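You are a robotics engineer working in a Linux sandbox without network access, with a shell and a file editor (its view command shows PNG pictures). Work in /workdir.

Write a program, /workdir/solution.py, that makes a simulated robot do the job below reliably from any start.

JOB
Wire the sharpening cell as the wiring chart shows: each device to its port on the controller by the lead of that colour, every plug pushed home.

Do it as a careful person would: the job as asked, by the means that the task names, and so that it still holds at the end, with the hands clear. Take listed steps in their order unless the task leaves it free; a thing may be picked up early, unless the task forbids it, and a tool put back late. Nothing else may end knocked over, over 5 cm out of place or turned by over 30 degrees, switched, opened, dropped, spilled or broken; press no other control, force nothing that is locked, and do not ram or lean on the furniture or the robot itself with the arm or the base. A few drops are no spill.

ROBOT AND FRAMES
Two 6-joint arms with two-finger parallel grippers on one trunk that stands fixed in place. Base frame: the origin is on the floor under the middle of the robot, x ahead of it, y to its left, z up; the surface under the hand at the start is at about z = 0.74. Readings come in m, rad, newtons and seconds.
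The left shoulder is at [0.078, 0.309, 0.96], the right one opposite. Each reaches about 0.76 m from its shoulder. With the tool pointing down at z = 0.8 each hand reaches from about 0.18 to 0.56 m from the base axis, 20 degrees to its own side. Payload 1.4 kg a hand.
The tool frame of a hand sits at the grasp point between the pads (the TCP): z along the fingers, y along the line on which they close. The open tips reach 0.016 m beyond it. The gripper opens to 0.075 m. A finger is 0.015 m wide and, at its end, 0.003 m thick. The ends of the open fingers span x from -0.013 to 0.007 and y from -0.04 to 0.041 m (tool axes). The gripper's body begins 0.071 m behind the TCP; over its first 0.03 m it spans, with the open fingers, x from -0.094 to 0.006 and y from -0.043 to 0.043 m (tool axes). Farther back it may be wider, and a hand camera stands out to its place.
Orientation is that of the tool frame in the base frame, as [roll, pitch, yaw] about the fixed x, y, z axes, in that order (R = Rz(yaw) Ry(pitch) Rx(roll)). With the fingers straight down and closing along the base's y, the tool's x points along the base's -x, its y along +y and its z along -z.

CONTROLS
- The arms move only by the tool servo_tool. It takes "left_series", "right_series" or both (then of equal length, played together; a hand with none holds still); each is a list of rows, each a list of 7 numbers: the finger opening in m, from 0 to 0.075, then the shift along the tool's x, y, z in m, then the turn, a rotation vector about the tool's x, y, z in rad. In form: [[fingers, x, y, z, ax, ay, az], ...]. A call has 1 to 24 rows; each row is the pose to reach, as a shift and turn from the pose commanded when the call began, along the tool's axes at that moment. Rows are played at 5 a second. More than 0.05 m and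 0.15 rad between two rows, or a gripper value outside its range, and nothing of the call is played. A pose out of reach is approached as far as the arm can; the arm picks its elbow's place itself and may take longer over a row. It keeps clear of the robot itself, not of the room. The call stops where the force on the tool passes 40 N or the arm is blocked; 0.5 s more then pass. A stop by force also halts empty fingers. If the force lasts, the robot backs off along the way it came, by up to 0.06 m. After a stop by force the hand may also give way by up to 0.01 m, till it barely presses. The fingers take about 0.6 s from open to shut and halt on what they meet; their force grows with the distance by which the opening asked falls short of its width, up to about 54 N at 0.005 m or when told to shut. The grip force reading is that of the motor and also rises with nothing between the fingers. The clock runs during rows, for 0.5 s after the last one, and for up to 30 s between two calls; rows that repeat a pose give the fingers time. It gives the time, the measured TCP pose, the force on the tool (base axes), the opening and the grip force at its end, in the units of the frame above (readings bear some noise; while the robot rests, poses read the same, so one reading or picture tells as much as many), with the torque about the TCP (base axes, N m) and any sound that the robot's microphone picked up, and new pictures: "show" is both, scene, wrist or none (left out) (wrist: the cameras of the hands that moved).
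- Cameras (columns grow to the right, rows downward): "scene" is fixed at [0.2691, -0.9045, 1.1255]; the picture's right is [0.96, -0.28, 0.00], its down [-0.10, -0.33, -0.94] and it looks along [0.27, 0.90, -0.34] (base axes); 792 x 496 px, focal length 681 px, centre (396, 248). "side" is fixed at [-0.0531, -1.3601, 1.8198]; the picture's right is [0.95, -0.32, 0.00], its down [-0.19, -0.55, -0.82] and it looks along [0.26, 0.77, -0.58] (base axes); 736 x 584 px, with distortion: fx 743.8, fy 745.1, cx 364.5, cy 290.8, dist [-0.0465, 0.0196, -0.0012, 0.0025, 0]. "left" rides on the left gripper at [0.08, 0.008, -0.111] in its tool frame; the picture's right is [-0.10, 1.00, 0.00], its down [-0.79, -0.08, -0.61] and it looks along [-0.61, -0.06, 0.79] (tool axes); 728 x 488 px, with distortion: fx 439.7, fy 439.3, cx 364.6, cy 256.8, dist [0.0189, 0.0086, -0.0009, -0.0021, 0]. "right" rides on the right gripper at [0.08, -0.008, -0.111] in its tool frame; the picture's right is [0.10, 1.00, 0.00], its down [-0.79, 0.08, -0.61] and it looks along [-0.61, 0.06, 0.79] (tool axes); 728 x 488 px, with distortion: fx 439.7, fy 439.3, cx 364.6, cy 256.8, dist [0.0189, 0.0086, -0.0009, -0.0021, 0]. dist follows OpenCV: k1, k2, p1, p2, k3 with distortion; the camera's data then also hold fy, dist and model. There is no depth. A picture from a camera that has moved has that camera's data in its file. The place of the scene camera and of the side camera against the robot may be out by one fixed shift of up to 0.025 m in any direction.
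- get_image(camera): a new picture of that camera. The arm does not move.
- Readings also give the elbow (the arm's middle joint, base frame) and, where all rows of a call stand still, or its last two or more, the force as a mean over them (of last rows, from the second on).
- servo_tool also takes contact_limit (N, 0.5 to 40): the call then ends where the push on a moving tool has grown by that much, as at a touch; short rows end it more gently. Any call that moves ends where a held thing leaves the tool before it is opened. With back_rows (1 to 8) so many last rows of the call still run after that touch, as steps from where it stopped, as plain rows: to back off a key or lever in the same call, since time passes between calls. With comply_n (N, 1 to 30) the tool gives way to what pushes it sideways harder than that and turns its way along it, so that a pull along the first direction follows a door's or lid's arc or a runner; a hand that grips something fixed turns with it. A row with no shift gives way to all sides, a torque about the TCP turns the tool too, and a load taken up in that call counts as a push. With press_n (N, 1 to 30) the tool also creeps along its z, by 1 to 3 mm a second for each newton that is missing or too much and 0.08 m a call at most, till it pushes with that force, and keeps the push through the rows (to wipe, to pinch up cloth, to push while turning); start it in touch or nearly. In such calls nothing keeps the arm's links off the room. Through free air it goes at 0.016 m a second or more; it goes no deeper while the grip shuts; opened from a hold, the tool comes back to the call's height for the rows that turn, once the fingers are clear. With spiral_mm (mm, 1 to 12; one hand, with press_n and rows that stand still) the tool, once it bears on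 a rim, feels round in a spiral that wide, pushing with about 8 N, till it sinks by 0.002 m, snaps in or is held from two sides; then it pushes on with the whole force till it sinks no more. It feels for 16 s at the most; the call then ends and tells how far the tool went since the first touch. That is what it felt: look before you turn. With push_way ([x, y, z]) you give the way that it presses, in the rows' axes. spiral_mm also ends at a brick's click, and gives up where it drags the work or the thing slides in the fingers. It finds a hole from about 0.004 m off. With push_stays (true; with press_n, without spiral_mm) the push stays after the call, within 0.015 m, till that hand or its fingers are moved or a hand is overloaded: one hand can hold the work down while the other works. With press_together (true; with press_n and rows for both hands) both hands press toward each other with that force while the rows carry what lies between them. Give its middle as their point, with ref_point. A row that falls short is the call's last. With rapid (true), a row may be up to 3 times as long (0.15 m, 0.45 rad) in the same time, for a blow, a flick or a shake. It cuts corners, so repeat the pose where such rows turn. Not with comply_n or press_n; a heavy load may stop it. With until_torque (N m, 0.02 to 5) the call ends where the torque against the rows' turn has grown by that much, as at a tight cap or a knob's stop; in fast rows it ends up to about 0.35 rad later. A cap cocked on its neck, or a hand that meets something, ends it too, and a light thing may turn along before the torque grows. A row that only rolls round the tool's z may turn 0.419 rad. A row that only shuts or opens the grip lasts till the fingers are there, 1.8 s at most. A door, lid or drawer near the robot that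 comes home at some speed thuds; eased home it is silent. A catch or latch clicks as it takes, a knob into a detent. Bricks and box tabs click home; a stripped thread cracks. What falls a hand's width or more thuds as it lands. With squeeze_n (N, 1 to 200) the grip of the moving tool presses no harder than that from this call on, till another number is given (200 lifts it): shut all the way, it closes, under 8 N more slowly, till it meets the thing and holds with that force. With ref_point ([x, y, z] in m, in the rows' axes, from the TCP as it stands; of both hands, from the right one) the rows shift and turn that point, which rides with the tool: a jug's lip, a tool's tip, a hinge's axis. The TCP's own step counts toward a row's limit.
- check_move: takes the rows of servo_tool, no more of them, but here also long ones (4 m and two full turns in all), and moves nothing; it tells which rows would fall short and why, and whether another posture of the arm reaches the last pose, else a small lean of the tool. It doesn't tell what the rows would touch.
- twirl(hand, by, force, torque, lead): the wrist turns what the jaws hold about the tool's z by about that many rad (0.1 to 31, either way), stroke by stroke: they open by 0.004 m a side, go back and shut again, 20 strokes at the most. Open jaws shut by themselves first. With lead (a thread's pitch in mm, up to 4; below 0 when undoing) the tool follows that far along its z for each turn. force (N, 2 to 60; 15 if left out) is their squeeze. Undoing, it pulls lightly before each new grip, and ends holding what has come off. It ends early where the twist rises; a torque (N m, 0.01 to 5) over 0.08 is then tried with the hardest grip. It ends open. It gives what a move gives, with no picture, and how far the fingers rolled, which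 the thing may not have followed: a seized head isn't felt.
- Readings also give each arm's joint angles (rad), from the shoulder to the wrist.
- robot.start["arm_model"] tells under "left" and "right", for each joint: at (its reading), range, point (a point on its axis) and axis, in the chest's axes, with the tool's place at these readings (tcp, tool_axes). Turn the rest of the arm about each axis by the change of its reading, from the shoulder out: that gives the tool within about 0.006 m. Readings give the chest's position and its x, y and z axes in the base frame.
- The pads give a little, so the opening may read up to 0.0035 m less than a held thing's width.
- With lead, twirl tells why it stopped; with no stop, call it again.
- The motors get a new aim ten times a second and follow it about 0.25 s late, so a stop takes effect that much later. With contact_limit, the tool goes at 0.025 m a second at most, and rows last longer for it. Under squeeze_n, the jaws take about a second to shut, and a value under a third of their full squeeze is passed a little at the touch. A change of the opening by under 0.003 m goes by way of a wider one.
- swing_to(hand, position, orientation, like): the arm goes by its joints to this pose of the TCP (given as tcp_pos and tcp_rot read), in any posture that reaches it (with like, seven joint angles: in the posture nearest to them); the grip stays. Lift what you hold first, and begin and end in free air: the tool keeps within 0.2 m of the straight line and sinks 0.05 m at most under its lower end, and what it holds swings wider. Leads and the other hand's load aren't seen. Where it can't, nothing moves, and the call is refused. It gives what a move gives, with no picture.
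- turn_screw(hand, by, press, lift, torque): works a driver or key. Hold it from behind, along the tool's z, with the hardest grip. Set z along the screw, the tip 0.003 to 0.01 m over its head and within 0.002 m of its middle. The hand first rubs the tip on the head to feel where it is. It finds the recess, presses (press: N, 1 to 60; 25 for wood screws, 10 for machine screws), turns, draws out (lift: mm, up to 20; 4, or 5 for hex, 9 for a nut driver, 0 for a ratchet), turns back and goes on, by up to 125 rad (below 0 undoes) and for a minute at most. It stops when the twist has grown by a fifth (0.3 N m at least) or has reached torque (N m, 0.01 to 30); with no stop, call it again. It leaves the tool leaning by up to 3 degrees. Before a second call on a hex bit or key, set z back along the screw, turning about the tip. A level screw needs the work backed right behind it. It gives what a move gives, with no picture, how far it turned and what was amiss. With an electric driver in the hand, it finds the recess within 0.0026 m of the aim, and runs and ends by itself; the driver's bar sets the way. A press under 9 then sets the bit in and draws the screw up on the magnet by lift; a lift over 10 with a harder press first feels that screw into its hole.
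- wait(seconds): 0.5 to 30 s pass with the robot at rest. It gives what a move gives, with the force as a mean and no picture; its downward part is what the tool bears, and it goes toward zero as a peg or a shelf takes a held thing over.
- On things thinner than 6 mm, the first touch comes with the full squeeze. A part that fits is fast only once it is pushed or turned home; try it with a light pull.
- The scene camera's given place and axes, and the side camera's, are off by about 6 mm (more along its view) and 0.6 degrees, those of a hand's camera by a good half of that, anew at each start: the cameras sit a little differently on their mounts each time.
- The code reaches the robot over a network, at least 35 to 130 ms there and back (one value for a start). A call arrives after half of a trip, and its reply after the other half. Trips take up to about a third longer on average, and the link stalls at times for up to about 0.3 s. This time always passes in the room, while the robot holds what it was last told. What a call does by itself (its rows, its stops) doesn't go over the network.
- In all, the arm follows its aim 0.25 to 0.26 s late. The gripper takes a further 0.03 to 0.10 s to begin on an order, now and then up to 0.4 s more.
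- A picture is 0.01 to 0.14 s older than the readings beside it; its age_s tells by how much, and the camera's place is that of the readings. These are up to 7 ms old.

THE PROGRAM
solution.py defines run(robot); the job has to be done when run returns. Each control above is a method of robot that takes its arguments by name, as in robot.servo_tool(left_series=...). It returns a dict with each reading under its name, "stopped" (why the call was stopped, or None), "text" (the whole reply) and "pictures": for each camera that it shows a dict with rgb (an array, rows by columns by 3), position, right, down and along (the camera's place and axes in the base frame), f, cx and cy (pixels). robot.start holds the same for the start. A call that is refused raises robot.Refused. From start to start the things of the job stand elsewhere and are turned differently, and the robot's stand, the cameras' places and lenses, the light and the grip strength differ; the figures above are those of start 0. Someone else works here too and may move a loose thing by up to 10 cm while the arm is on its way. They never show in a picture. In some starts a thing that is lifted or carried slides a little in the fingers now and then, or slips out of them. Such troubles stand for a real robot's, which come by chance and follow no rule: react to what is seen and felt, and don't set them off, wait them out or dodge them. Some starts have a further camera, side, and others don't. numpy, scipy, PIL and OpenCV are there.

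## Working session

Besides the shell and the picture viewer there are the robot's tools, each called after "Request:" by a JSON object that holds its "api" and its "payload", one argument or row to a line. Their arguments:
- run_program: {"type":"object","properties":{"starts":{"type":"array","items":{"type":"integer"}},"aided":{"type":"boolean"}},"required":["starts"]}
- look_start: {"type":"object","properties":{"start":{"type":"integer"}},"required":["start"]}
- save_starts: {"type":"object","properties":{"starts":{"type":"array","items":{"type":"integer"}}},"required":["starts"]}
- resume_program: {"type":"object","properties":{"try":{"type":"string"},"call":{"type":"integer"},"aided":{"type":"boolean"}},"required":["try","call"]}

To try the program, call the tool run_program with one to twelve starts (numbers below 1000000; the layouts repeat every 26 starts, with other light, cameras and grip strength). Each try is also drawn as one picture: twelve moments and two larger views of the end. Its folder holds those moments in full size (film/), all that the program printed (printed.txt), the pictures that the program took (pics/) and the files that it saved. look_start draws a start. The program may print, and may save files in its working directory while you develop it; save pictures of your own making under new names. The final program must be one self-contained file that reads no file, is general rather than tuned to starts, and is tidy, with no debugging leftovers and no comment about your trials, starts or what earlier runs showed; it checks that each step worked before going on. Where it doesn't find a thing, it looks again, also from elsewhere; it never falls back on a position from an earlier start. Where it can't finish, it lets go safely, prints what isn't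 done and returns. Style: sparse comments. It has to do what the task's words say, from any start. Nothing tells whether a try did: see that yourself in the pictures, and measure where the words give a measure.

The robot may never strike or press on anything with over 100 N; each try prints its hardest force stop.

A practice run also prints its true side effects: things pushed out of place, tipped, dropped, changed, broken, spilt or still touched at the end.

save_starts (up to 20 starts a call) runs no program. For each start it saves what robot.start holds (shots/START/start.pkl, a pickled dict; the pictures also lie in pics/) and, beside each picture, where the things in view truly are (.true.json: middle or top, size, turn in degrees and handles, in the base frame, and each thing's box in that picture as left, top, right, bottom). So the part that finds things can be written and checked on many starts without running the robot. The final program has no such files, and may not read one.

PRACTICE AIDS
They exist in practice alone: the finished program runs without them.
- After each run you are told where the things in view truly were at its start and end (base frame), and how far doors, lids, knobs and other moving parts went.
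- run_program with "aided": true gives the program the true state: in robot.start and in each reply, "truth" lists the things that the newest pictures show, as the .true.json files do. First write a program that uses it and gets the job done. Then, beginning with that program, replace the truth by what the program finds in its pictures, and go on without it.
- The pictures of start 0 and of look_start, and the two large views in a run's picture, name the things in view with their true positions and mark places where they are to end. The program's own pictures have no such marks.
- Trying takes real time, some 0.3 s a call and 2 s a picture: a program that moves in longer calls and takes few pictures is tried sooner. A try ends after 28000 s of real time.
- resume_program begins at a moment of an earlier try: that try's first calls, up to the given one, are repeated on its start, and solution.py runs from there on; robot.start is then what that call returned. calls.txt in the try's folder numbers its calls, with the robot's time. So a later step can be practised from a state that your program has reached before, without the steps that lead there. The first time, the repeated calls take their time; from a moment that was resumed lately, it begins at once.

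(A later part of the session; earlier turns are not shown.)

```bash
cd /workdir && cat src/h_hands.py src/i_job.py
```

```text
def between_pads(H, colour, gap):
    """The pose that a plug takes between shut pads, given how far apart they stay."""
    phi, s = grip_of(H)
    R = turns(-EY, phi) @ H[:3, :3]
    before = np.arctan2(R[1, 0], R[0, 0])
    psi = (np.round(before / (5 * DEG)) + np.arange(-12, 13)) * 5 * DEG
    grips = held(phi, psi, 0.0)
    width = width_in(colour, grips)
    miss = np.abs(width - PAD_GIVE - gap) + (width > width_in(colour, H) + 0.002)
    best = ((miss / 0.0005) ** 2 + ((psi - before) / 0.45) ** 2 + 1.5 * (np.abs(np.sin(2 * psi)) > 0.1)).argmin()
    if miss[best] > 0.0016:
        raise Setback('the %s plug is not between the fingers' % colour)
    R = grips[best, :3, :3]
    return frame(R, apply(H, s * EZ) * [1, 0, 1] - s * R[:, 2])


def shut(arm, colour, H):
    arm.grip(0.0, 4)
    say('shut', arm.hand, gripinfo(H), arm.gap, arm.reply['stopped'])  #D
    arm.plug = between_pads(H, colour, arm.gap)


def in_hand(arm, colour, depth=0.0006, tipping=0.005):
    """Looks how the plug sits in the fingers; depth and tipping tell how little is known of that."""
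    expected = between_pads(arm.plug, colour, arm.gap)
    view = arm.look()
    ray = expected[:3, 3] - view.mount[:3, 3]
    B = frame(turns(EY, np.arctan2(ray[0], ray[2])), np.zeros(3))

    def fit(slid, tipped, depth, tipping):
        H = frame(turns(EY, tipped), PAD) @ shifted(expected, slid * expected[:3, 2] - PAD)
        H, agree, disagree = fit_plug([view], colour, inv(B) @ H, [0.004, 0.0006, depth, 0.008, tipping, 0.008],
                                      [inv(B) @ view.mount])
        return (agree - disagree) / (agree + disagree + 0.05) - 0.4 * abs(tipped), B @ H

    score, H = fit(0, 0, depth, tipping)
    if score < 0.6 or norm((H - expected)[::2, 3]) > 0.0012 + 1.5 * depth:
        say('in hand: slid?', score, gripinfo(H))  #D
        moves = [(slid, 0) for slid in (0, -0.005, 0.005, -0.01, 0.01)] + [(0, k * 0.2) for k in (-3, -2, -1, 1, 2, 3)]
        score, H = max((fit(*move, 0.002, max(tipping, 0.025)) for move in moves), key=lambda option: option[0])
    say('in hand', arm.hand, gripinfo(arm.plug), '->', gripinfo(H), score, arm.gap, truthof(view, view.tool @ H, colour))  #D
    view.fitted = inv(view.mount) @ H  #D
    dump('hand', [view], colour)  #D
    if score < 0.25:
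        raise Setback('the %s plug is not seen in the fingers' % colour)
    arm.plug = H
    return view


def park(arm):
    T = frame(attitude(0, 25 * DEG), [0.3, 0.36 * arm.side, 1.04])
    if apart(arm.T, T)[0] > 0.03:
        arm.travel(T)


def pick(arm, colour, plug, front):
    """Takes a loose plug by its front or its rear and lifts it."""
    def aim():
        cost, T, opening = picking(arm, plug, colour, front)
        if not np.isfinite(cost):
            raise Awkward('the %s plug is out of reach' % colour)
        say('aim', cost, gripinfo(inv(T) @ plug.pose), 'skew', np.arcsin(T[:3, 1] @ plug.pose[:3, 2]) / DEG, 'tilt', np.arcsin(T[2, 1]) / DEG, 'q2', arm.postures(T)[2])  #D
        arm.opening = opening
        return T, unit(EZ - T[2, 1] * T[:3, 1])

    park(arm.other)
    T, up = aim()
    try:
        arm.travel(T, short_by=0.055 * up)
        view = arm.look()
        plug = find_again(view, plug, colour, arm.room)
        dump('hover', view, colour, [inv(view.T) @ plug.pose] if plug else [])  #D
        if plug is None:
            raise Setback('the %s plug is no longer where it was' % colour)
        T, up = aim()
        if apart(arm.T, T)[1] > 0.6:
            arm.travel(T, short_by=0.055 * up)
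        arm.move(shifted(T, 0.018 * up), 0.015, 0.002)
        view = arm.look()
        P, agree, disagree = fit_plug([view], colour, plug.pose, [0.004, 0.004, 0.004, 0.03, 0.03, 0.15])
        ray = P[:3, 3] - view.T[:3, 3]
        P = shifted(P, -ray / ray[2] * max(P[2, 3] - plug.pose[2, 3] - 0.001, 0))
        dump('low', view, colour)  #D
        say('low', (P - plug.pose)[:3, 3] * 1e3, agree, disagree, truthof(view, P, colour))  #D
        if agree - 0.6 * disagree < 0.35:
            raise Setback('the %s plug is no longer where it was' % colour)
        T = P @ inv(plug.pose) @ T
        arm.move(shifted(T, 0.01 * up), 0.006, 0.0015)
        arm.move(T, 0.004)
        arm.settle(T, (0.0018, 0.0018, 0.0012), tries=2)
        say('touch', (arm.T - T)[:3, 3] * 1e3)  #D
        if apart(arm.T, T)[0] > 0.006:
            raise Awkward('the fingers do not get down to the %s plug' % colour)
        shut(arm, colour, inv(arm.T) @ P)
    finally:
        arm.room.tried.append(T)
    arm.withdraw(0, 0.04, 0.015)
    in_hand(arm, colour, 0.0015, 0.06)


def taking(giver, colour, socket):
    """The grips by which the other hand may take a held plug, their costs, and the plug's poses when home."""
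    taker = giver.other
    rear, rear_costs = rear_grips(colour)
    if grip_of(giver.plug)[1] > 0:
        grips, (costs, homes) = rear, insertion(taker, socket, colour, rear)
        costs = costs + rear_costs
    else:
        (grips, costs), homes = front_grips(colour), None
        later = insertion(giver, socket, colour, rear)[0] + rear_costs
        good = later < later.min() + 1.5
        costs = costs + [np.min(crowding(taker, G, giver, rear[good], colour) + later[good], initial=np.inf) for G in grips]
    return grips, costs + crowding(giver, giver.plug, taker, grips, colour), homes


def take(giver, colour, P, G):
    """Brings a held plug to the pose P, where the other hand shuts on it with the grip G."""
    taker = giver.other
    giver.travel(P @ inv(giver.plug), 0.025)
    seen = in_hand(giver, colour)
    if crowding(giver, giver.plug, taker, G[None], colour)[0] > 7.5:
        raise Setback('the %s plug has shifted in the fingers' % colour)
    P = giver.T @ giver.plug
    taker.opening = width_in(colour, G) + SPREAD + 0.012
    taker.travel(backed(P @ inv(G), 0.05))
    for back in (0.03, 0.012):
        taker.move(backed(P @ inv(G), back), 0.012, 0.002)
        view = taker.look()
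        before = P  #D
        P = aligned(view, colour, P, 0.008 + 0.3 * back)
        camera = shifted(giver.T @ seen.mount, P[:3, 3] - (giver.T @ giver.plug)[:3, 3])
        Q, agree, disagree = fit_plug([view, seen], colour, P, [0.003] * 3 + [0.05] * 3, [view.T, camera])
        say('take', (inv(taker.T) @ Q - inv(taker.T) @ before)[:3, 3] * 1e3, np.degrees(apart(P, Q)[1]), agree, disagree, truthof(view, Q, colour))  #D
        dump('take', [view], colour)  #D
        if disagree > 0.45 * agree:
            raise Setback('the other hand does not make out the %s plug' % colour)
        P = Q
        taker.opening = width_in(colour, G) + SPREAD
    before = giver.T @ giver.plug
    taker.move(P @ inv(G), 0.005, 0.001)
    P = giver.T @ giver.plug @ inv(before) @ P
    say('at', (inv(taker.T) @ P - G)[:3, 3] * 1e3, 'giver moved', apart(giver.T @ giver.plug, before)[0] * 1e3)  #D
    if apart(taker.T @ G, P)[0] > 0.0035:
        raise Setback('the hands did not meet to pass the %s plug' % colour)
    shut(taker, colour, inv(taker.T) @ P)


def hand_over(giver, colour, socket, spot, anchor):
    """Passes a plug to the other hand, which takes it by the free end."""
    taker, shun = giver.other, []
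    while taker.plug is None:
        cost, P, G = meeting(giver, taker, *taking(giver, colour, socket), spot, anchor, shun)
        if not np.isfinite(cost) or len(shun) == 3:
            raise Setback('the hands cannot pass the %s plug' % colour)
        say('meet', giver.hand, cost, P[:3, 3], P[:3, 2], gripinfo(G), 'q2', giver.postures(P @ inv(giver.plug))[2], taker.postures(P @ inv(G))[2])  #D
        try:
            take(giver, colour, P, G)
        except Setback:
            say('RETAKE', sys.exc_info()[1])  #D
            shun.append(P)
            if apart(taker.T, giver.T)[0] < 0.1:
                taker.grip(taker.gap + SPREAD if taker.opening == 0 else taker.opening, 3)
                taker.withdraw(0.05)
            park(taker)
            in_hand(giver, colour)
    giver.grip(giver.gap + SPREAD, 3)
    giver.plug = None
    giver.withdraw(0.03, pace=0.01)
    giver.withdraw(0.035, pace=0.02)
    park(giver)
    in_hand(taker, colour, 0.0025, 0.02)


def pin_at(arm, colour, R, place):
    """The tool's pose that puts the held plug's tip at a place, with the plug turned as R."""
    return frame(R, place - R @ pin_tip(colour)) @ inv(arm.plug)


def opening_of(socket, view, cal, level):
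    """Where a picture shows a socket's opening, by the marks around it if it is hidden."""
    places = apply(cal.row, MARKS)
    marks = view.marks()
    pairs = match_marks(marks, places, 0.005)
    uv = view.project(cal.socket(socket))
    if len(pairs):
        weight = 1 / (np.linalg.norm(places[pairs[:, 0]] - cal.socket(socket), axis=1) + 0.015) ** 2
        uv = uv + np.average(marks[pairs[:, 1], :2] - view.project(places[pairs[:, 0]]), 0, weight)
    say('hole', list(SOCKETS).index(socket) in pairs[:, 0], len(pairs), uv - view.project(cal.socket(socket)))  #D
    return view.on_level(uv, level)


def lower(arm, colour, R, place, within):
    """Lets the pin down on a place until it rests there, within so much, or is well below it."""
    tip, stalls = apply(arm.plug, pin_tip(colour)), 0
    T = pin_at(arm, colour, R, place + 0.004 * EZ)
    arm.move(T, 0.004)
    arm.settle(T, (within, within, 0.002), tip, 4)
    lowest, grit = apply(arm.T, tip)[2], arm.grit.copy()
    trace = [(apply(arm.T, tip) - place) * 1e3]  #D
    for _ in range(16):
        arm.settle(pin_at(arm, colour, R, np.r_[place[:2], lowest - 0.0022 - 0.001 * min(stalls, 2)]), 0.0008, tip, 1)
        at = apply(arm.T, tip)
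        stalls, lowest = (stalls + 1, lowest) if at[2] > lowest - 0.0006 else (0, at[2])
        # What stops the pin is not the joints' friction.
        arm.grit = grit.copy()
        trace.append((at - place) * 1e3)  #D
        if stalls >= 3 and norm((at - place)[:2]) < within or stalls == 7 or lowest < place[2] - 0.006:
            break
    say('lower', *['%.1f,%.1f,%.1f' % tuple(t) for t in trace], truthof(None, arm.T @ arm.plug, colour))  #D


def push_home(arm, colour, level):
    """Presses the held plug down, harder step by step; returns whether it went home."""
    tip = apply(arm.plug, pin_tip(colour))
    sunk = level - apply(arm.T, tip)[2]
    trace = []  #D
    for force in (4, 8, 11, 14, 17, 20, 24):
        if arm.snapped or force > 14 and sunk < 0.0015 and level - apply(arm.T, tip)[2] < 0.006:
            break
        arm.press(force, tip)
        trace.append('%d:%.1f' % (force, (apply(arm.T, tip)[2] - level) * 1e3))  #D
    if arm.snapped:
        arm.press(10, tip)
    arm.relax()
    say('push', *trace, 'relaxed', (apply(arm.T, tip)[2] - level) * 1e3, arm.snapped, truthof(None, arm.T @ arm.plug, colour))  #D
    return arm.snapped or level - apply(arm.T, tip)[2] > PLUGS[colour][1] - 0.001


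def insert(arm, colour, socket):
    """One go at a socket with the held plug; returns whether it is home."""
    cal = arm.cal
    (cost,), (home,) = insertion(arm, socket, colour, arm.plug[None])
    say('insert', colour, socket, arm.hand, cost, 'q2', arm.postures(home @ inv(arm.plug))[2])  #D
    if not np.isfinite(cost):
        raise Setback('the %s plug is held badly for its socket' % colour)
    R = home[:3, :3]
    arm.room.tried.append(home @ inv(arm.plug))
    arm.travel(pin_at(arm, colour, R, cal.socket(socket) + 0.018 * EZ), 0.025)
    view = in_hand(arm, colour)
    cal.learn(view)
    hole = opening_of(socket, view, cal, TOP)
    away = unit((hole - view.T[:3, 3]) * [1, 1, 0])
    # With the pin's tip resting beside the opening, one picture tells how far apart they are.
    lower(arm, colour, R, hole + away * (0.009 + PLUGS[colour][2]), 0.002)
    view = in_hand(arm, colour)
    level = np.clip(apply(arm.T @ arm.plug, pin_tip(colour))[2], TOP - 0.008, TOP + 0.008)
    hole = opening_of(socket, view, cal, level)
    dump('socket', view, colour, marks=[hole])  #D
    for nudge in (0, -0.0018, 0.0018):
        arm.withdraw(0, level + 0.006 - apply(arm.T @ arm.plug, pin_tip(colour))[2])
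        arm.snapped = False
        lower(arm, colour, R, hole + nudge * away, 0.0008)
        if push_home(arm, colour, level):
            return True
    arm.withdraw(0, 0.025)
    return False


def let_go(arm):
    arm.grip(arm.gap + RELEASE + PAD_GIVE, 3)
    arm.plug = None
    arm.withdraw(0.02, 0.015, 0.01)
    arm.follow(arm.column(arm.q, 0.95), 0.02)


def lay_down(arm, colour, places, costs):
    """Lays the held plug on the table at one of some places."""
    k, yaw, lean = grid(np.arange(len(places)), np.arange(-90, 91, 15) * DEG, np.arange(-15, 46, 10) * DEG)
    T = frame(attitude(yaw, lean), places[k])
    P = T @ arm.plug
    low = np.minimum(apply(P, np.array([pin_tip(colour), -0.02 * EZ]))[..., 2].min(1) - 0.005, T[:, 2, 3] - 0.016)
    T = shifted(T, np.outer(TABLE + 0.002 - low, EZ))
    cost = (costs[k] + strain(arm, T, 0.03)[0] + 3 * P[:, 2, 2] ** 2 + 0.5 * P[:, 0, 2]
            + 100 * np.maximum(arm.span(T) - 0.22, 0))
    T = T[cost.argmin()]
    say('lay down', T[:3, 3], cost.min())  #D
    arm.travel(T, 0.02, 0.02 * EZ)
    arm.move(T, 0.006)
    let_go(arm)


def tow(arm, T, plug, places, costs):
    """Takes a cable between the fingers at the pose T and carries its plug to one of some places."""
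    park(arm.other)
    arm.opening = TOWING
    arm.room.tried.append(T)
    arm.travel(T, 0.025, 0.025 * EZ)
    arm.move(shifted(T, 0.015 * EZ), 0.01, 0.002)
    arm.move(T, 0.005)
    arm.settle(T, (0.002, 0.002, 0.001), tries=2)
    arm.grip(0.0, 4)
    say('tow', arm.hand, T[:3, 3], (arm.T - T)[:3, 3] * 1e3, 'gap', arm.gap)  #D
    hanging = min(norm(T[:3, 3] - plug), 0.15)
    k, share = grid(np.arange(len(places)), (1.0, 0.75, 0.5))
    shifts = (places[k] - plug) * [1, 1, 0] * share[:, None]
    goals = shifted(T, shifts + (TABLE + 0.02 + 0.1 * hanging - T[2, 3]) * EZ)
    cost = costs[k] + strain(arm, goals, TOWING)[0] + 4 * (1 - share) + 8 * short(np.linalg.norm(shifts, axis=1), 0.08)
    if arm.room.anchor is not None:
        slack = min(0.32 - 1.2 * hanging, 0.22)
        cost += 60 * np.maximum(np.linalg.norm(goals[:, :3, 3] - arm.room.anchor, axis=1) - slack, 0)
    say('tow to', goals[cost.argmin(), :3, 3], cost.min())  #D
    if np.isfinite(cost.min()):
        arm.travel(goals[cost.argmin()], 0.02, level=TOP + 0.05 + 0.5 * hanging)
    arm.grip(TOWING, 3)
    arm.withdraw(0.03, 0.02)
WIRING = {'green': ('2', 'lamp'), 'yellow': ('3', 'sensor'), 'blue': ('CAM', 'camera'), 'red': ('MOTOR', 'relay')}
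# For the right or left hand: places from which to look for the controller, then poses in the row's frame.
FIRST_LOOKS = [(0.33, 0.05), (0.38, 0.0), (0.29, 0.0), (0.36, 0.14), (0.42, 0.08), (0.33, -0.08)]
LATER_LOOKS = [(0.02, 0.0, 0.9, -25, 25, 0), (-0.03, -0.04, 0.93, -30, 10, -20), (0.0, 0.05, 0.88, 10, 15, 15),
               (0.0, 0.14, 0.95, -60, 0, 0), (0.0, 0.28, 0.95, 0, 10, 0)]
AROUND = np.array([[1, 0, 0], [0, 1, 0], [-1, 0, 0], [0, -1, 0]])
# Where to look for a lost plug, from the middle between its lead's sockets.
SEARCH = np.array([[0.17, 0, 0], [0.2, 0.17, 0], [0.2, -0.17, 0], [0, 0.08, 0], [0, -0.08, 0], [0.05, 0.3, 0],
                   [0.05, -0.3, 0]]) + (TABLE - TOP) * EZ


def distinct(places):
    kept = []
    for place in places:
        if all(norm(place - other) > 0.04 for other in kept):
            kept.append(place)
    return kept


class Job:
    def __init__(self, robot):
        start, hands = robot.start, ('left', 'right')
        chains = {hand: Chain(start['arm_model'][hand], np.round(start['chest position'], 3)) for hand in hands}
        views = {hand: View(start['pictures'][hand]) for hand in hands}
        self.cal = Calibration(chains, {hand: inv(chain.fk(chain.q0)) @ views[hand].T for hand, chain in chains.items()})
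        for hand, view in views.items():
            self.cal.learn_tips(hand, view)
        self.room = Room(self.cal)
        self.arms = [Arm(robot, hand, chain, self.room) for hand, chain in chains.items()]
        self.arms[0].other, self.arms[1].other = self.arms[::-1]
        self.seen = {colour: [] for colour in PLUGS}

    def study(self, arm, T):
        """Calibrates an arm on a picture from a pose; returns how many marks it showed."""
        arm.travel(T)
        view = arm.look()
        self.cal.learn_tips(arm.hand, view)
        return self.cal.learn(view)

    def survey(self):
        """Finds the row of boxes and calibrates both arms on it."""
        for arm in self.arms:
            park(arm)
        for arm in self.arms[::-1]:
            R = attitude(-20 * DEG * arm.side, 10 * DEG)
            if not any(self.study(arm, frame(R, [x, y * arm.side, 0.97])) for x, y in FIRST_LOOKS):
                raise Setback('the controller was not found')
            for x, y, z, yaw, lean, side in LATER_LOOKS:
                ahead, aside = grid((0, 0.03, -0.03), (0, 0.04, 0.08, 0.12, 0.16))
                places = np.c_[x + ahead, (y + aside) * arm.side, z + 0 * aside]
                poses = frame(attitude(arm.side * yaw * DEG, lean * DEG, arm.side * side * DEG), apply(self.cal.row, places))
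                q = arm.postures(poses)
                cost = effort(arm, q) + 20 * np.hypot(ahead, aside)
                cost[arm.clearance(np.nan_to_num(q)) < 0.015] = np.inf
                if np.isfinite(cost.min()):
                    self.study(arm, poses[cost.argmin()])
            park(arm)
        say('survey', self.cal.place, list(self.cal.tips), len(self.cal.sights))  #D

    def look_at(self, targets, distance, earlier=(), slant=0.0):
        """Looks at some places with the hand that sees them best, from another side than earlier pictures did."""
        centre = np.mean(targets, axis=0)
        earlier = [view for view in earlier if view.inside(view.project(centre), 20)]
        shun = [unit(centre - view.T[:3, 3]) for view in earlier]
        options = []
        for arm in self.arms:
            cost, T = viewpoint(arm, np.array(targets), distance, shun, slant)
            options.append((cost + sum(view.hand != arm.hand for view in earlier[-1:]) + apart(arm.T, T)[0], arm, T))
        cost, arm, T = cheapest(options)
        if not np.isfinite(cost):
            return None
        park(arm.other)
        arm.opening = 0.0
        arm.travel(T)
        return arm.look()

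    def order(self):
        """Looks over the table; returns the leads' colours, those that lie on others first."""
        above = set()
        for side in (-1, 1):
            targets = [apply(self.cal.row, [x, side * y, TABLE]) for x in (0.14, 0.23, 0.32) for y in (0, 0.17, 0.34)]
            view = self.look_at(targets, 0.4)
            if view is not None:
                dump('over', view, 'red', [])  #D
                above |= overlaps(view, self.room)
                for colour, places in self.seen.items():
                    places += [view.on_level(uv, TABLE + 0.006) for uv in blobs(view, colour, self.room)]
        order, left = [], list(WIRING)
        while left:
            order.append(min(left, key=lambda colour: sum((other, colour) in above for other in left)))
            left.remove(order[-1])
        say('order', order, above, {c: len(distinct(p)) for c, p in self.seen.items()})  #D
        return order

    def open_sockets(self, colour):
        return [name for name in WIRING[colour] if name not in self.room.plugged]

    def middle(self, colour):
        return np.mean([self.cal.socket(name) for name in WIRING[colour]], axis=0)

    def find(self, colour):
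        """A lead's loose plugs."""
        count = len(self.open_sockets(colour))
        search = list(self.middle(colour) + SEARCH)
        targets = distinct(self.seen[colour])[:count] or [search.pop(0)]
        views, plugs, hints, chased = [], [], [], []
        for k in range(12):
            spread = 0.025 if hints or count == 2 else 0.07
            view = self.look_at([place + spread * way for place in targets for way in AROUND], 0.27, views)
            if view is not None:
                views.append(view)
                hints = find_plugs(views, colour, self.room, plugs)
                dump('find', view, colour, [inv(view.T) @ plug.pose for plug in plugs])  #D
                say('find', colour, k, view.hand, [fmt(plug.pose[:3, 3]) for plug in plugs], len(hints), truths(colour))  #D
            if len(plugs) >= count or plugs and k >= 2:
                break
            chased += targets
            hints = [place for place in hints if sum(norm(place - other) < 0.04 for other in chased) < 3]
            targets = distinct(hints + (targets if hints and k == 0 else []))[:count - len(plugs)]
            if not targets and view is not None:
                targets = [place for place in cable_end(view, colour, self.room, self.middle(colour))
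                           if all(norm(place - other) > 0.06 for other in chased)]
            if not targets and not search:
                break
            targets = targets or [search.pop(0)]
        self.seen[colour] = [plug.pose[:3, 3] for plug in plugs]
        if not plugs:
            raise Awkward('no loose %s plug is in sight' % colour)
        return plugs

    def plan(self, colour, plugs, limit):
        """Which plug goes to which socket, which arm picks it up, and whether by its front."""
        sockets, (grips, costs) = self.open_sockets(colour), rear_grips(colour)
        fits = {(arm, name): min((insertion(arm, name, colour, grips)[0] + costs).min(), 15)
                for arm in self.arms for name in sockets}
        options = []
        for plug, arm, front in product(plugs, self.arms, (True, False)):
            cost = picking(arm, plug, colour, front)[0]
            # The port comes first: nothing tall stands by it that the cable could wind round.
            options += [(cost + fits[arm.other if front else arm, name] + 6 * (name != WIRING[colour][0])
                         + 6 * abs(plug.pose[1, 3] - self.cal.socket(name)[1]), plug, name, arm, front)
                        for name in sockets if cost < limit]
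            say('  option', plug.pose[:3, 3], arm.hand, front, cost, [round(fits[arm.other if front else arm, name], 1) for name in sockets])  #D
        if not options:
            raise Awkward('the %s plug lies badly for the hands' % colour)
        cost, plug, socket, arm, front = cheapest(options)  #D
        say('plan', colour, socket, cost, plug.pose[:3, 3], plug.pose[:3, 2], arm.hand, 'front' if front else 'rear')  #D
        return cheapest(options)[1:]

    def connect(self, colour, limit):
        """Puts one loose plug of a lead in one of its sockets, unless picking it up costs more than a limit."""
        room = self.room
        ends = [self.cal.socket(name) + 0.06 * EZ for name in WIRING[colour] if name in room.plugged]
        room.anchor, room.bow = ends[0] if ends else None, None
        plugs = self.find(colour)
        plug, socket, arm, front = self.plan(colour, plugs, limit)
        others = [other.pose for other in plugs if other is not plug]
        anchor = (ends + [apply(P, TAIL) for P in others + [plug.pose]])[0]
        spot = np.r_[(plug.pose[:2, 3] + self.cal.socket(socket)[:2]) / 2, 0.91]
        pick(arm, colour, plug, front)
        # A cable keeps its curve, so the plug's roll decides where the lead's other end comes to lie.
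        outward = unit(EX + 0.7 * unit((anchor - self.cal.socket(socket)) * [1, 1, 0]))
        if others:
            room.bow = unit((others[0] - plug.pose)[:3, 3] @ (arm.T @ arm.plug)[:3, :3] * [1, 1, 0]), outward
        for _ in range(3):
            if insertion(arm, socket, colour, arm.plug[None])[0][0] < 12:
                break
            hand_over(arm, colour, socket, spot, anchor)
            arm = arm.other
        job_save(self, colour=colour, socket=socket, hand=arm.hand)  #D
        if not any(insert(arm, colour, socket) for _ in range(3)):
            raise Setback('the %s plug did not go into %s' % (colour, socket))
        axes = (arm.T @ arm.plug)[:3, :3]
        room.plugged[socket] = Seat(colour, np.arctan2(-axes[0, 1], axes[1, 1]))
        room.tried.clear()
        self.seen[colour] = [] if ends else [self.cal.socket(socket) + 0.17 * outward + (TABLE - TOP) * EZ]
        say('DONE', colour, socket, '' if room.bow is None else axes @ room.bow[0])  #D
        let_go(arm)

    def places_for(self, colour, others=()):
        seen = [place for other, places in self.seen.items() if other != colour for place in places]
        return free_places(self.middle(colour), seen + list(others))

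    def shift(self, colour):
        """Moves a lead's loose plug out into the open by its cable."""
        centre = (self.seen[colour] + [self.middle(colour) + SEARCH[0] / 2])[0]
        views = []
        for slant in (0, 30 * DEG, 30 * DEG, 30 * DEG):
            views += filter(None, [self.look_at(centre + 0.08 * AROUND, 0.3, views, slant)])
            dump('tow', views[-1], colour, [])  #D
        points = {other: lead_points(views, other, self.room, centre) for other in PLUGS}
        cable, others = points.pop(colour), np.vstack(list(points.values()))
        if len(cable) < 20:
            raise Setback('the %s cable is not in sight' % colour)
        plug = centre if self.seen[colour] else max(cable, key=lambda point: norm(point - self.middle(colour)))
        cost, T, arm = cheapest([(*towing(arm, cable, others, plug), arm) for arm in self.arms])
        say('shift', colour, plug, len(cable), len(others), cost)  #D
        if cost > 30:
            raise Setback('the %s cable is out of reach' % colour)
        tow(arm, T, plug, *self.places_for(colour, others))
        self.seen[colour] = [plug + (arm.T - T)[:3, 3] * [1, 1, 0]]

    def recover(self, colour):
        """Lays down what a hand still holds and takes both hands away."""
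        holder = next((arm for arm in self.arms if arm.plug is not None and arm.gap > 0.0015), None)
        for arm in sorted(self.arms, key=lambda arm: arm is holder):
            for attempt in range(4):
                try:
                    if arm is holder and arm.plug is not None and attempt < 3:
                        lay_down(arm, colour, *self.places_for(colour))
                        self.seen[colour].insert(0, np.r_[arm.T[:2, 3], TABLE])
                    elif arm.T[2, 3] < 1.0:
                        arm.plug = None
                        arm.grip(max(arm.opening, arm.gap + RELEASE), 3)
                        arm.withdraw(0.02, 0.02)
                    park(arm)
                    break
                except TROUBLE:
                    say('in recover:', sys.exc_info()[1])  #D
                    arm.withdraw(0.015, 0.025)
            arm.plug = None

    def inspect(self):
        """Looks at the seated plugs, and counts those as loose that are not seen upright in their sockets."""
        for group in (('camera', 'sensor'), ('CAM', '1', '2', '3', '4', 'MOTOR'), ('lamp', 'relay')):
            doubted, views = [name for name in group if name in self.room.plugged], []
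            while doubted and len(views) < 3:
                view = self.look_at([self.cal.socket(name) + 0.015 * EZ for name in doubted], 0.24, views, 40 * DEG)
                if view is None:
                    break
                views.append(view)
                self.cal.learn(view)
                doubted = [name for name in doubted if not stands(view, name, self.room)]
                dump('check', view, 'red', [])  #D
            for name in doubted:
                say('NOT SEATED', name)  #D
                self.seen[self.room.plugged.pop(name).colour].insert(0, self.cal.socket(name))

    def lay(self, colour):
        """Connects both ends of a lead, trying again after setbacks."""
        setbacks, shifts, awkward = 0, 0, False
        while self.open_sockets(colour) and setbacks < 7:
            try:
                job_save(self, colour=colour)  #D
                if awkward:
                    shifts, awkward = shifts + 1, False
                    self.shift(colour)
                self.connect(colour, 8 + 4 * shifts)
                setbacks = shifts = 0
            except TROUBLE as setback:
                say('SETBACK', colour, setback, '' if isinstance(setback, Setback) else 'CRASH ' + traceback.format_exc()[-900:].replace('\n', '|'))  #D
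                setbacks += 1
                awkward = isinstance(setback, Awkward) or setbacks % 3 == 0
                self.recover(colour)
                if CALLS[0] > 1500: return  #D

    def wire(self):
        order = self.order()
        for _ in range(4):
            for colour in order:
                self.lay(colour)
            self.inspect()
            if not any(self.open_sockets(colour) for colour in order):
                break
            if CALLS[0] > 1300: break  #D


def run(robot):
    robot = Spy(robot)  #D
    job = Job(robot)
    job.survey()
    job.wire()
    for arm in job.arms:
        park(arm)
    print('plugged:', sorted(job.room.plugged))
    say('END', TIMES)  #D
```

```bash
cd /workdir && cat src/b_vision.py src/d_room.py
```

```text
TABLE, TOP = 0.74, 0.77
HUES = {'red': (0, 20), 'yellow': (46, 20), 'green': (132, 38), 'blue': (220, 28)}
# Half sizes of the body (thickness, width, length), and the pin's length and half width.
PLUGS = {'red': ((0.0065, 0.0065, 0.0135), 0.009, 0.00275), 'yellow': ((0.0065, 0.0065, 0.0135), 0.014, 0.00175),
         'green': ((0.0065, 0.0065, 0.0135), 0.014, 0.00175), 'blue': ((0.005, 0.0085, 0.013), 0.01, 0.006)}
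BEVEL = 0.0018
# Distances behind the body, and the radius of the cable's boot there.
BOOT = [(0.002, 0.0039), (0.004, 0.0036), (0.006, 0.0033), (0.008, 0.003)]
FINGERTIPS = np.array([[0.006, -0.039, 0.0152], [0.006, 0.039, 0.0152]])
THIN, FAT = 0.5, 0.6
CORNERS = np.array([[i, j, k] for i in (-1, 1) for j in (-1, 1) for k in (-1, 1)], float)


def disc(size):
    size = int(size) | 1
    return cv2.getStructuringElement(cv2.MORPH_ELLIPSE, (size, size))


def sample(image, uv):
    return map_coordinates(image, np.moveaxis(uv, -1, 0)[::-1], np.float32, order=1, mode='nearest')


def blocked(points, eye, blocks, margin):
    """Which points have one of the blocks, widened by a margin, between them and the eye."""
    ray = eye - points + 1e-9
    hit = np.zeros(points.shape[:-1], bool)
    for x0, x1, y0, y1, top in blocks:
        a, b = (np.array([x0, y0, 0]) - margin - points) / ray, (np.array([x1, y1, top]) + margin - points) / ray
        hit |= np.maximum(np.minimum(a, b).max(-1), 0) < np.minimum(np.maximum(a, b).min(-1), 1)
    return hit


def segment_distance(p, a, b):
    s = np.clip((p - a) @ (b - a) / ((b - a) @ (b - a) + 1e-12), 0, 1)
    return np.linalg.norm(p - a - s[:, None] * (b - a), axis=1)


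class View:
    """An undistorted, white-balanced picture; T is the camera's pose."""

    def __init__(self, picture):
        self.f = np.array([picture['f'], picture.get('fy', picture['f'])], float)
        self.c = np.array([picture['cx'], picture['cy']], float)
        self.T = frame(squared(np.c_[picture['right'], picture['down'], picture['along']]), picture['position'])
        rgb = np.ascontiguousarray(picture['rgb'])
        self.size = np.array(rgb.shape[1::-1])
        if picture.get('dist') is not None:
            K = np.array([[self.f[0], 0, self.c[0]], [0, self.f[1], self.c[1]], [0, 0, 1]])
            maps = cv2.initUndistortRectifyMap(K, np.array(picture['dist'], float), None, K,
                                               rgb.shape[1::-1], cv2.CV_32FC1)
            rgb = cv2.remap(rgb, *maps, cv2.INTER_CUBIC, borderMode=cv2.BORDER_REPLICATE)
        rgb = cv2.GaussianBlur(rgb.astype(np.float32), (0, 0), 0.6) + 2
        few = rgb[::4, ::4].reshape(-1, 3)
        light = few[few.sum(1) >= np.percentile(few.sum(1), 60)]
        warm = light[:, 0] / light[:, 2]
        self.rgb = rgb / np.median(light[warm >= np.percentile(warm, 40)], axis=0).astype(np.float32)
        self.grey = self.rgb.mean(2)
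        self.hue, self.sat, self.val = cv2.split(cv2.cvtColor(self.rgb, cv2.COLOR_RGB2HSV))
        chroma = self.sat * self.val
        self.vivid = (self.sat > 0.48) & (chroma > 0.09)
        # Highlights are paler, and count where a vivid rim borders on them.
        self.vivid |= (self.sat > 0.28) & (chroma > 0.22) & (cv2.dilate(self.vivid.astype(np.uint8), disc(41)) > 0)
        self.masks = {}
        self.hands, self.blocks = np.zeros((0, 4)), np.zeros((0, 5))

    def pixels(self, points):
        return points[..., :2] / np.maximum(points[..., 2:], 1e-3) * self.f + self.c

    def project(self, points):
        return self.pixels(apply(inv(self.T), points))

    def inside(self, uv, border=0):
        return np.all((uv >= border) & (uv <= self.size - 1 - border), axis=-1)

    def rays(self, uv):
        uv = np.asarray(uv, float)
        return np.concatenate([(uv - self.c) / self.f, np.ones(uv.shape[:-1] + (1,))], -1) @ self.T[:3, :3].T

    def on_level(self, uv, z):
        rays = self.rays(uv)
        return self.T[:3, 3] + rays * (z - self.T[2, 3]) / np.minimum(rays[..., 2:], -1e-3)

    def scale(self, point):
        return self.f[0] / max(apply(inv(self.T), point)[2], 0.02)

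    def covered(self, points):
        """Which points, given in the camera's frame, the hands or the boxes may cover."""
        distance = np.linalg.norm(points, axis=1, keepdims=True)
        along = points / distance @ self.hands[:, :3].T
        beside = (self.hands[:, :3] ** 2).sum(1) - along ** 2
        radius = self.hands[:, 3]
        return (((beside < radius ** 2) & (along > radius) & (along < distance + 0.5 * radius)).any(1)
                | blocked(apply(self.T, points), self.T[:3, 3], self.blocks, 0.001))

    def tint(self, colour):
        """How much of each pixel has that colour, from 0 to 1."""
        if colour not in self.masks:
            hue, span = HUES[colour]
            chroma = self.sat * self.val * (np.abs((self.hue - hue + 180) % 360 - 180) < span)
            near = cv2.dilate(chroma * self.vivid, disc(5))
            self.masks[colour] = np.where(near > 0, np.minimum(chroma / (near + 1e-6), 1), 0).astype(np.float32)
        return self.masks[colour]

    def foreign(self, colour):
        """The pixels on or beside things of the other colours."""
        if ('not', colour) not in self.masks:
            others = self.vivid & (self.tint(colour) < 0.1)
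            self.masks['not', colour] = cv2.dilate(others.astype(np.float32), disc(5))
        return self.masks['not', colour]

    def marks(self):
        """Dark marks on the level of the box tops: pixel, place, length, width, fullness and direction."""
        ground = cv2.morphologyEx(self.grey, cv2.MORPH_CLOSE, np.ones((29, 29), np.uint8))
        dark = 1 - self.grey / ground
        mask = (dark > 0.33) & (dark > 0.55 * cv2.dilate(dark, disc(7))) & (ground > 0.25)
        count, labels, stats, _ = cv2.connectedComponentsWithStats(mask.astype(np.uint8))
        found = []
        for i in range(1, count):
            x, y, w, h, area = stats[i]
            if not 5 <= area <= 1500 or not self.inside(np.array([[x, y], [x + w, y + h]]), 2).all():
                continue
            v, u = np.nonzero(labels[y:y + h, x:x + w] == i)
            u, v = u + x, v + y
            if self.sat[v, u].mean() > 0.55 and self.val[v, u].mean() > 0.2:
                continue
            places = self.on_level(np.c_[u, v], TOP)[:, :2]
            weight = np.abs(self.rays(np.c_[u, v])[:, 2]) ** -3
            middle = np.average(places, axis=0, weights=weight * dark[v, u])
            spread, axes = np.linalg.eigh(np.cov(places.T))
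            width, length = np.sqrt(12 * np.maximum(spread, 1e-9))
            patch = weight.sum() * (self.T[2, 3] - TOP) ** 2 / self.f.prod()
            found.append([*self.project([*middle, TOP]), *middle, length, width, patch / (length * width),
                          abs(axes[0, 1])])
        return np.array(found).reshape(-1, 8)


def outline_field(view, colour, centre, reach):
    """Signed distance (px, positive outside) to the colour's outline around a pixel."""
    lo = np.clip(np.floor(centre - reach), 0, view.size - 8).astype(int)
    hi = np.clip(np.ceil(centre + reach), lo + 8, view.size).astype(int)
    zoom = 3
    tint = cv2.resize(view.tint(colour)[lo[1]:hi[1], lo[0]:hi[0]], None, fx=zoom, fy=zoom,
                      interpolation=cv2.INTER_LINEAR)
    mask = (tint > 0.5).astype(np.uint8)
    outside = np.minimum(cv2.distanceTransform(1 - mask, cv2.DIST_L2, 5), 500)
    within = np.minimum(cv2.distanceTransform(mask, cv2.DIST_L2, 5), 500)
    field = cv2.GaussianBlur(np.where(mask, 0.5 - within, outside - 0.5).astype(np.float32) / zoom, (0, 0), 1.5)
    return lambda uv: sample(field, (uv - lo + 0.5) * zoom - 0.5)


def plug_outline(view, colour, C):
    """The silhouette of a plug at C in the camera: points in the plug, outward normals, and radii round the points."""
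    half, pin, pin_half = PLUGS[colour]
    corners = CORNERS * (np.array(half) - BEVEL)
    uv = view.pixels(apply(C, corners))
    hull = cv2.convexHull(uv.astype(np.float32), returnPoints=False).ravel()
    scale = view.f[0] / max(C[2, 3], 0.02)
    sides = np.roll(uv[hull], -1, axis=0) - uv[hull]
    angles = np.arctan2(-sides[:, 0], sides[:, 1])
    rows = []
    for a, b, side, angle, before in zip(hull, np.roll(hull, -1), sides, angles, np.roll(angles, 1)):
        count, bend = int(np.ceil(norm(side) / scale / 0.0013)), (angle - before) % (2 * np.pi)
        rows += [[*corners[a] + (corners[b] - corners[a]) * (k + 0.5) / count, angle, BEVEL] for k in range(count)]
        rows += [[*corners[a], before + bend * share, 0.95 * BEVEL] for share in (0.2, 0.5, 0.8) if 0.6 < bend < 3]
    body = len(rows)
    ends = view.pixels(apply(C, np.outer([-half[2] - 0.012, -half[2], half[2], half[2] + pin], EZ)))
    along = np.arctan2(*(ends[2] - ends[1])[::-1])
    rows = np.array(rows + [[0, 0, -half[2] - behind, along + way * np.pi / 2, radius]
                            for behind, radius in BOOT for way in (-1, 1)])
    points, normals, radii = rows[:, :3], np.c_[np.cos(rows[:, 3]), np.sin(rows[:, 3])], rows[:, 4]
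    at = view.pixels(apply(C, points)) + normals * (radii * scale)[:, None]
    keep = segment_distance(at, ends[0], ends[1]) > 0.0042 * scale
    keep[body:] = ((at[body:, None] - uv[hull]) * np.c_[np.cos(angles), np.sin(angles)]).sum(2).max(1) > 0.003 * scale
    if C[:3, 2] @ (C[:3, 3] + C[:3, 2] * half[2]) < 0:
        keep &= segment_distance(at, ends[2], ends[3]) > (pin_half + 0.0006) * scale
    return points[keep], normals[keep], radii[keep]


def aligned(view, colour, P, reach):
    """Shifts a plug's pose across the line of sight to where the picture has the most of its outline."""
    C = inv(view.T) @ P
    points, normals, radii = plug_outline(view, colour, C)
    scale = view.scale(P[:3, 3])
    steps = np.arange(-reach, reach, 0.0007)
    shifts = np.stack(np.meshgrid(steps, steps), -1).reshape(-1, 1, 2)
    uv = view.pixels(apply(C, points)) + (normals * radii[:, None] + shifts) * scale
    inner, outer = (sample(view.tint(colour), uv + normals * out * scale) for out in (-0.001, 0.001))
    best = ((inner - outer).mean(1) - 0.04 * np.linalg.norm(shifts[:, 0], axis=1) / reach).argmax()
    return shifted(P, view.T[:3, :2] @ shifts[best, 0])


def fit_plug(views, colour, T0, sigma, cameras=None, loose=0.004):
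    """Fits the plug's pose (z toward the pin, y across its width) to its outlines.

    sigma is the allowed spread of shift and turn along the axes of the frame that T0 is given in;
    the cameras after the first may be out of place by loose, and each outline may be a little fat or thin.
    Returns the pose, the share of the outline that agrees, and the share that is seen to disagree.
    """
    cameras = [inv(c) for c in (cameras or [v.T for v in views])]
    fields = []
    for view, cam in zip(views, cameras):
        p = apply(cam, T0[:3, 3])
        fields.append(outline_field(view, colour, view.pixels(p), 0.045 * view.f[0] / max(p[2], 0.05)))
    sigma = np.r_[sigma, [1e-6] * 3, FAT, ([loose] * 3 + [FAT]) * (len(views) - 1)]
    x = np.zeros(len(sigma))
    agree = disagree = 0.0
    for slack in (0.004, 0.004, 0.003, 0.003, 0.002, 0.002, 0.001, 0.001, 0.0006, 0.0006, 0.0005, 0.0005):
        T = frame(rot(x[3:6]) @ T0[:3, :3], T0[:3, 3] + x[:3])
        H, g, good, bad = np.diag(sigma ** -2.0), x / sigma ** 2, [], []
        for k, (view, cam, field) in enumerate(zip(views, cameras, fields)):
            at = np.r_[:6, 6 + 4 * k:10 + 4 * k]
            C = cam @ shifted(T, x[at[6:9]])
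            points, normals, radii = plug_outline(view, colour, C)
            if len(points) < 4:
                return T, 0.0, 1.0
            P = apply(C, points)
            scale = view.f[0] / np.maximum(P[:, 2], 0.02)
            uv = view.pixels(P) + normals * (radii * scale + x[at[9]] - THIN)[:, None]
            r = field(uv)
            slope = np.c_[field(uv + [1, 0]) - field(uv - [1, 0]), field(uv + [0, 1]) - field(uv - [0, 1])] / 2
            facing = (slope * normals).sum(1)
            screened = (sample(view.val, uv - normals) < 0.3) | (sample(view.foreign(colour), uv - normals) > 0.5)
            hidden = (~view.inside(uv, 1) | (r > 1.0) & screened
                      | (r > -1.0) & view.covered(P + np.insert(normals, 2, 0, axis=1) * radii[:, None]))
            weight = ~hidden * (facing > 0.3) / (1 + (r / np.maximum(slack * scale, 0.8)) ** 2)
            dP = np.c_[normals, -(normals * P[:, :2]).sum(1) / P[:, 2]] * scale[:, None] @ cam[:3, :3]
            J = np.c_[dP, np.cross(points @ T[:3, :3].T, dP), dP, np.ones(len(r))]
            H[np.ix_(at, at)] += J.T @ (J * weight[:, None])
            g[at] += J.T @ (weight * r)
            close = np.abs(r) < np.maximum(0.0007 * scale, 1.1)
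            good.append(close & ~hidden)
            bad.append(~close & ~hidden)
            view.fitted = C
            view.fat, view.res = x[at[9]], (points, normals, r, weight)  #D
        step = np.linalg.solve(H, -g)
        x += step / max(1.0, norm(step[:3]) / 0.008, norm(step[3:6]) / 0.3)
        agree, disagree = np.concatenate(good).mean(), np.concatenate(bad).mean()
    return frame(rot(x[3:6]) @ T0[:3, :3], T0[:3, 3] + x[:3]), float(agree), float(disagree)


def fingertips(grey, expected):
    """Pixels of the two open fingers' tips, or None where they do not stand out."""
    found = []
    for uv in expected:
        x, y = np.round(uv).astype(int) - 40
        patch = cv2.resize(grey[y:y + 90, x:x + 80], None, fx=4, fy=4, interpolation=cv2.INTER_LINEAR)
        ground, finger = np.median(patch[:60]), np.percentile(patch[-60:], 8)
        if ground < 1.8 * finger:
            return None
        _, labels = cv2.connectedComponents((patch < (ground + finger) / 2).astype(np.uint8))
        v, u = np.nonzero(labels == labels[-20, np.argmin(patch[-20])])
        end = v < v.min() + 12
        if v.min() < 8 or np.ptp(u[end]) > 64:
            return None
        found.append([x + (u[end].mean() + 0.5) / 4 - 0.5, y + v.min() / 4 - 0.5])
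    return np.array(found)

PAD = np.array([0.001, 0, 0.0095])
PAD_GIVE = 0.0011
CRUISE = 0.915
# Blocks that stand on the table, in the row's frame: x from, x to, y from, y to, top.
FIXTURES = np.array([[-0.032, 0.048, -0.13, 0.13, TOP]]
                    + [[-0.035, 0.085, y - 0.0425, y + 0.0425, TOP] for y in (0.32, 0.2, -0.2, -0.32)]
                    + [[0.04, 0.076, -0.218, -0.182, 0.868], [0.035, 0.08, -0.35, -0.29, 0.795],
                       [0.05, 0.07, 0.175, 0.225, 0.815], [0.046, 0.085, 0.304, 0.336, 0.853],
                       [0.031, 0.05, 0.309, 0.331, 0.836], [-1.0, 1.0, 0.62, 1.0, 2.0]])
STAND = np.array([-1.0, 0.168, -0.43, 0.43, 0.853])
CHART = np.array([0.335, -0.235, 0.21])
CHART_FACE = unit([-0.30, 0, 0.155])


def held(phi, psi, s):
    """A plug's pose in the tool: tipped by phi from the fingers' way, rolled by psi, gripped s ahead of its middle."""
    R = turns(EY, phi) @ turns(EZ, psi)
    return frame(R, PAD - np.asarray(s)[..., None] * R[..., :3, 2])


def grip_of(H):
    """The tipping angle of a held plug, and where along it the pads lie."""
    return float(np.arctan2(H[0, 2], H[2, 2])), float((PAD - H[:3, 3]) @ H[:3, 2])


def finger_balls(opening, depths):
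    balls = []
    for depth in depths:
        r = (0.003 + 0.25 * depth) / 2
        flat, sloped = 0.006 - r, -0.003 - 0.75 * depth + 1.25 * r
        for x in np.linspace(flat, sloped, 3 if depth < 0.03 else 4):
            balls += [[x, way * (opening / 2 + r), 0.016 - depth, r] for way in (-1, 1)]
    return balls


@lru_cache(256)
def hand_balls(side, opening, fine=False):
    """Spheres (x, y, z, radius) that stand for a hand, in its tool frame."""
    depths = ((0.0018, 0.0045, 0.008, 0.012, 0.017, 0.023, 0.031, 0.041, 0.053, 0.067, 0.08) if fine
              else (0.0018, 0.011, 0.025, 0.045, 0.07))
    body = [[x, y, -0.086, 0.019] for x in (-0.078, -0.044, -0.01) for y in (-0.03, 0, 0.03)]
    return np.array(finger_balls(opening, depths) + body + [
        [-0.044, 0, -0.125, 0.037], [-0.044, 0, -0.166, 0.05], [0.005, 0, -0.135, 0.016], [0.042, 0, -0.125, 0.014],
        [0.08, 0.008 * side, -0.111, 0.021]])


def hand_lumps(side):
    return np.array([[-0.005, 0, -0.005, 0.022], [-0.025, 0, -0.04, 0.038], [-0.044, 0, -0.09, 0.066],
                     [-0.044, 0, -0.166, 0.052], [0.03, 0, -0.128, 0.025], [0.08, 0.008 * side, -0.111, 0.023]])


def placed(T, balls):
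    centres = apply(T, balls[:, :3])
    return np.concatenate([centres, np.broadcast_to(balls[:, 3:], centres.shape[:-1] + (1,))], -1)


def gaps(a, b):
    """Distances between all spheres of two sets."""
    square = ((a[..., :3] ** 2).sum(-1)[..., None] + (b[..., :3] ** 2).sum(-1)[..., None, :]
              - 2 * a[..., :3] @ np.swapaxes(b[..., :3], -1, -2))
    return np.sqrt(np.maximum(square, 0)) - a[..., 3:] - b[..., None, :, 3]


Seat = namedtuple('Seat', 'colour yaw')


class Room:
    """What the hands must keep clear of."""

    def __init__(self, cal):
        self.cal = cal
        self.plugged, self.tried = {}, []
        # Of the lead in hand: its seated end, and in the plug's and the room's axes the way that its cable should curve.
        self.anchor = self.bow = None

    def blocks(self, plugs=True):
        if self.cal.place is None:
            return np.array([STAND, [0.2, 1.0, -1.0, 1.0, 0.87]])
        plugs = [[-0.009, 0.009, SOCKETS[name] - 0.009, SOCKETS[name] + 0.009, TOP + 0.045]
                 for name in self.plugged if plugs]
        return np.vstack([np.vstack([FIXTURES] + plugs) + np.r_[np.repeat(self.cal.place, 2), 0], STAND])

    def clearance(self, balls):
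        """How far each sphere is from the things on the table, the stand and the wall."""
        x, y, z, r = np.moveaxis(balls, -1, 0)
        nearest = np.full(x.shape, 1.0)
        for x0, x1, y0, y1, top in self.blocks():
            dx, dy, dz = np.maximum(x0 - x, x - x1), np.maximum(y0 - y, y - y1), z - top
            outside = np.sqrt(np.maximum(dx, 0) ** 2 + np.maximum(dy, 0) ** 2 + np.maximum(dz, 0) ** 2)
            nearest = np.minimum(nearest, outside + np.minimum(np.maximum(np.maximum(dx, dy), dz), 0))
        if self.cal.place is not None:
            x, y = x - self.cal.place[0], y - self.cal.place[1]
            face = (x - CHART[0]) * CHART_FACE[0] + (z - TABLE) * CHART_FACE[2]
            nearest = np.minimum(nearest, np.maximum(np.maximum(face, z - 1.05), np.maximum(CHART[1] - y, y - CHART[2])))
        return nearest - r

    def level(self, place):
        """The height of what lies under a place."""
        x0, x1, y0, y1, top = self.blocks().T
        under = (x0 < place[0]) & (place[0] < x1) & (y0 < place[1]) & (place[1] < y1) & (top <= TOP)
        return TOP if under.any() else TABLE
```

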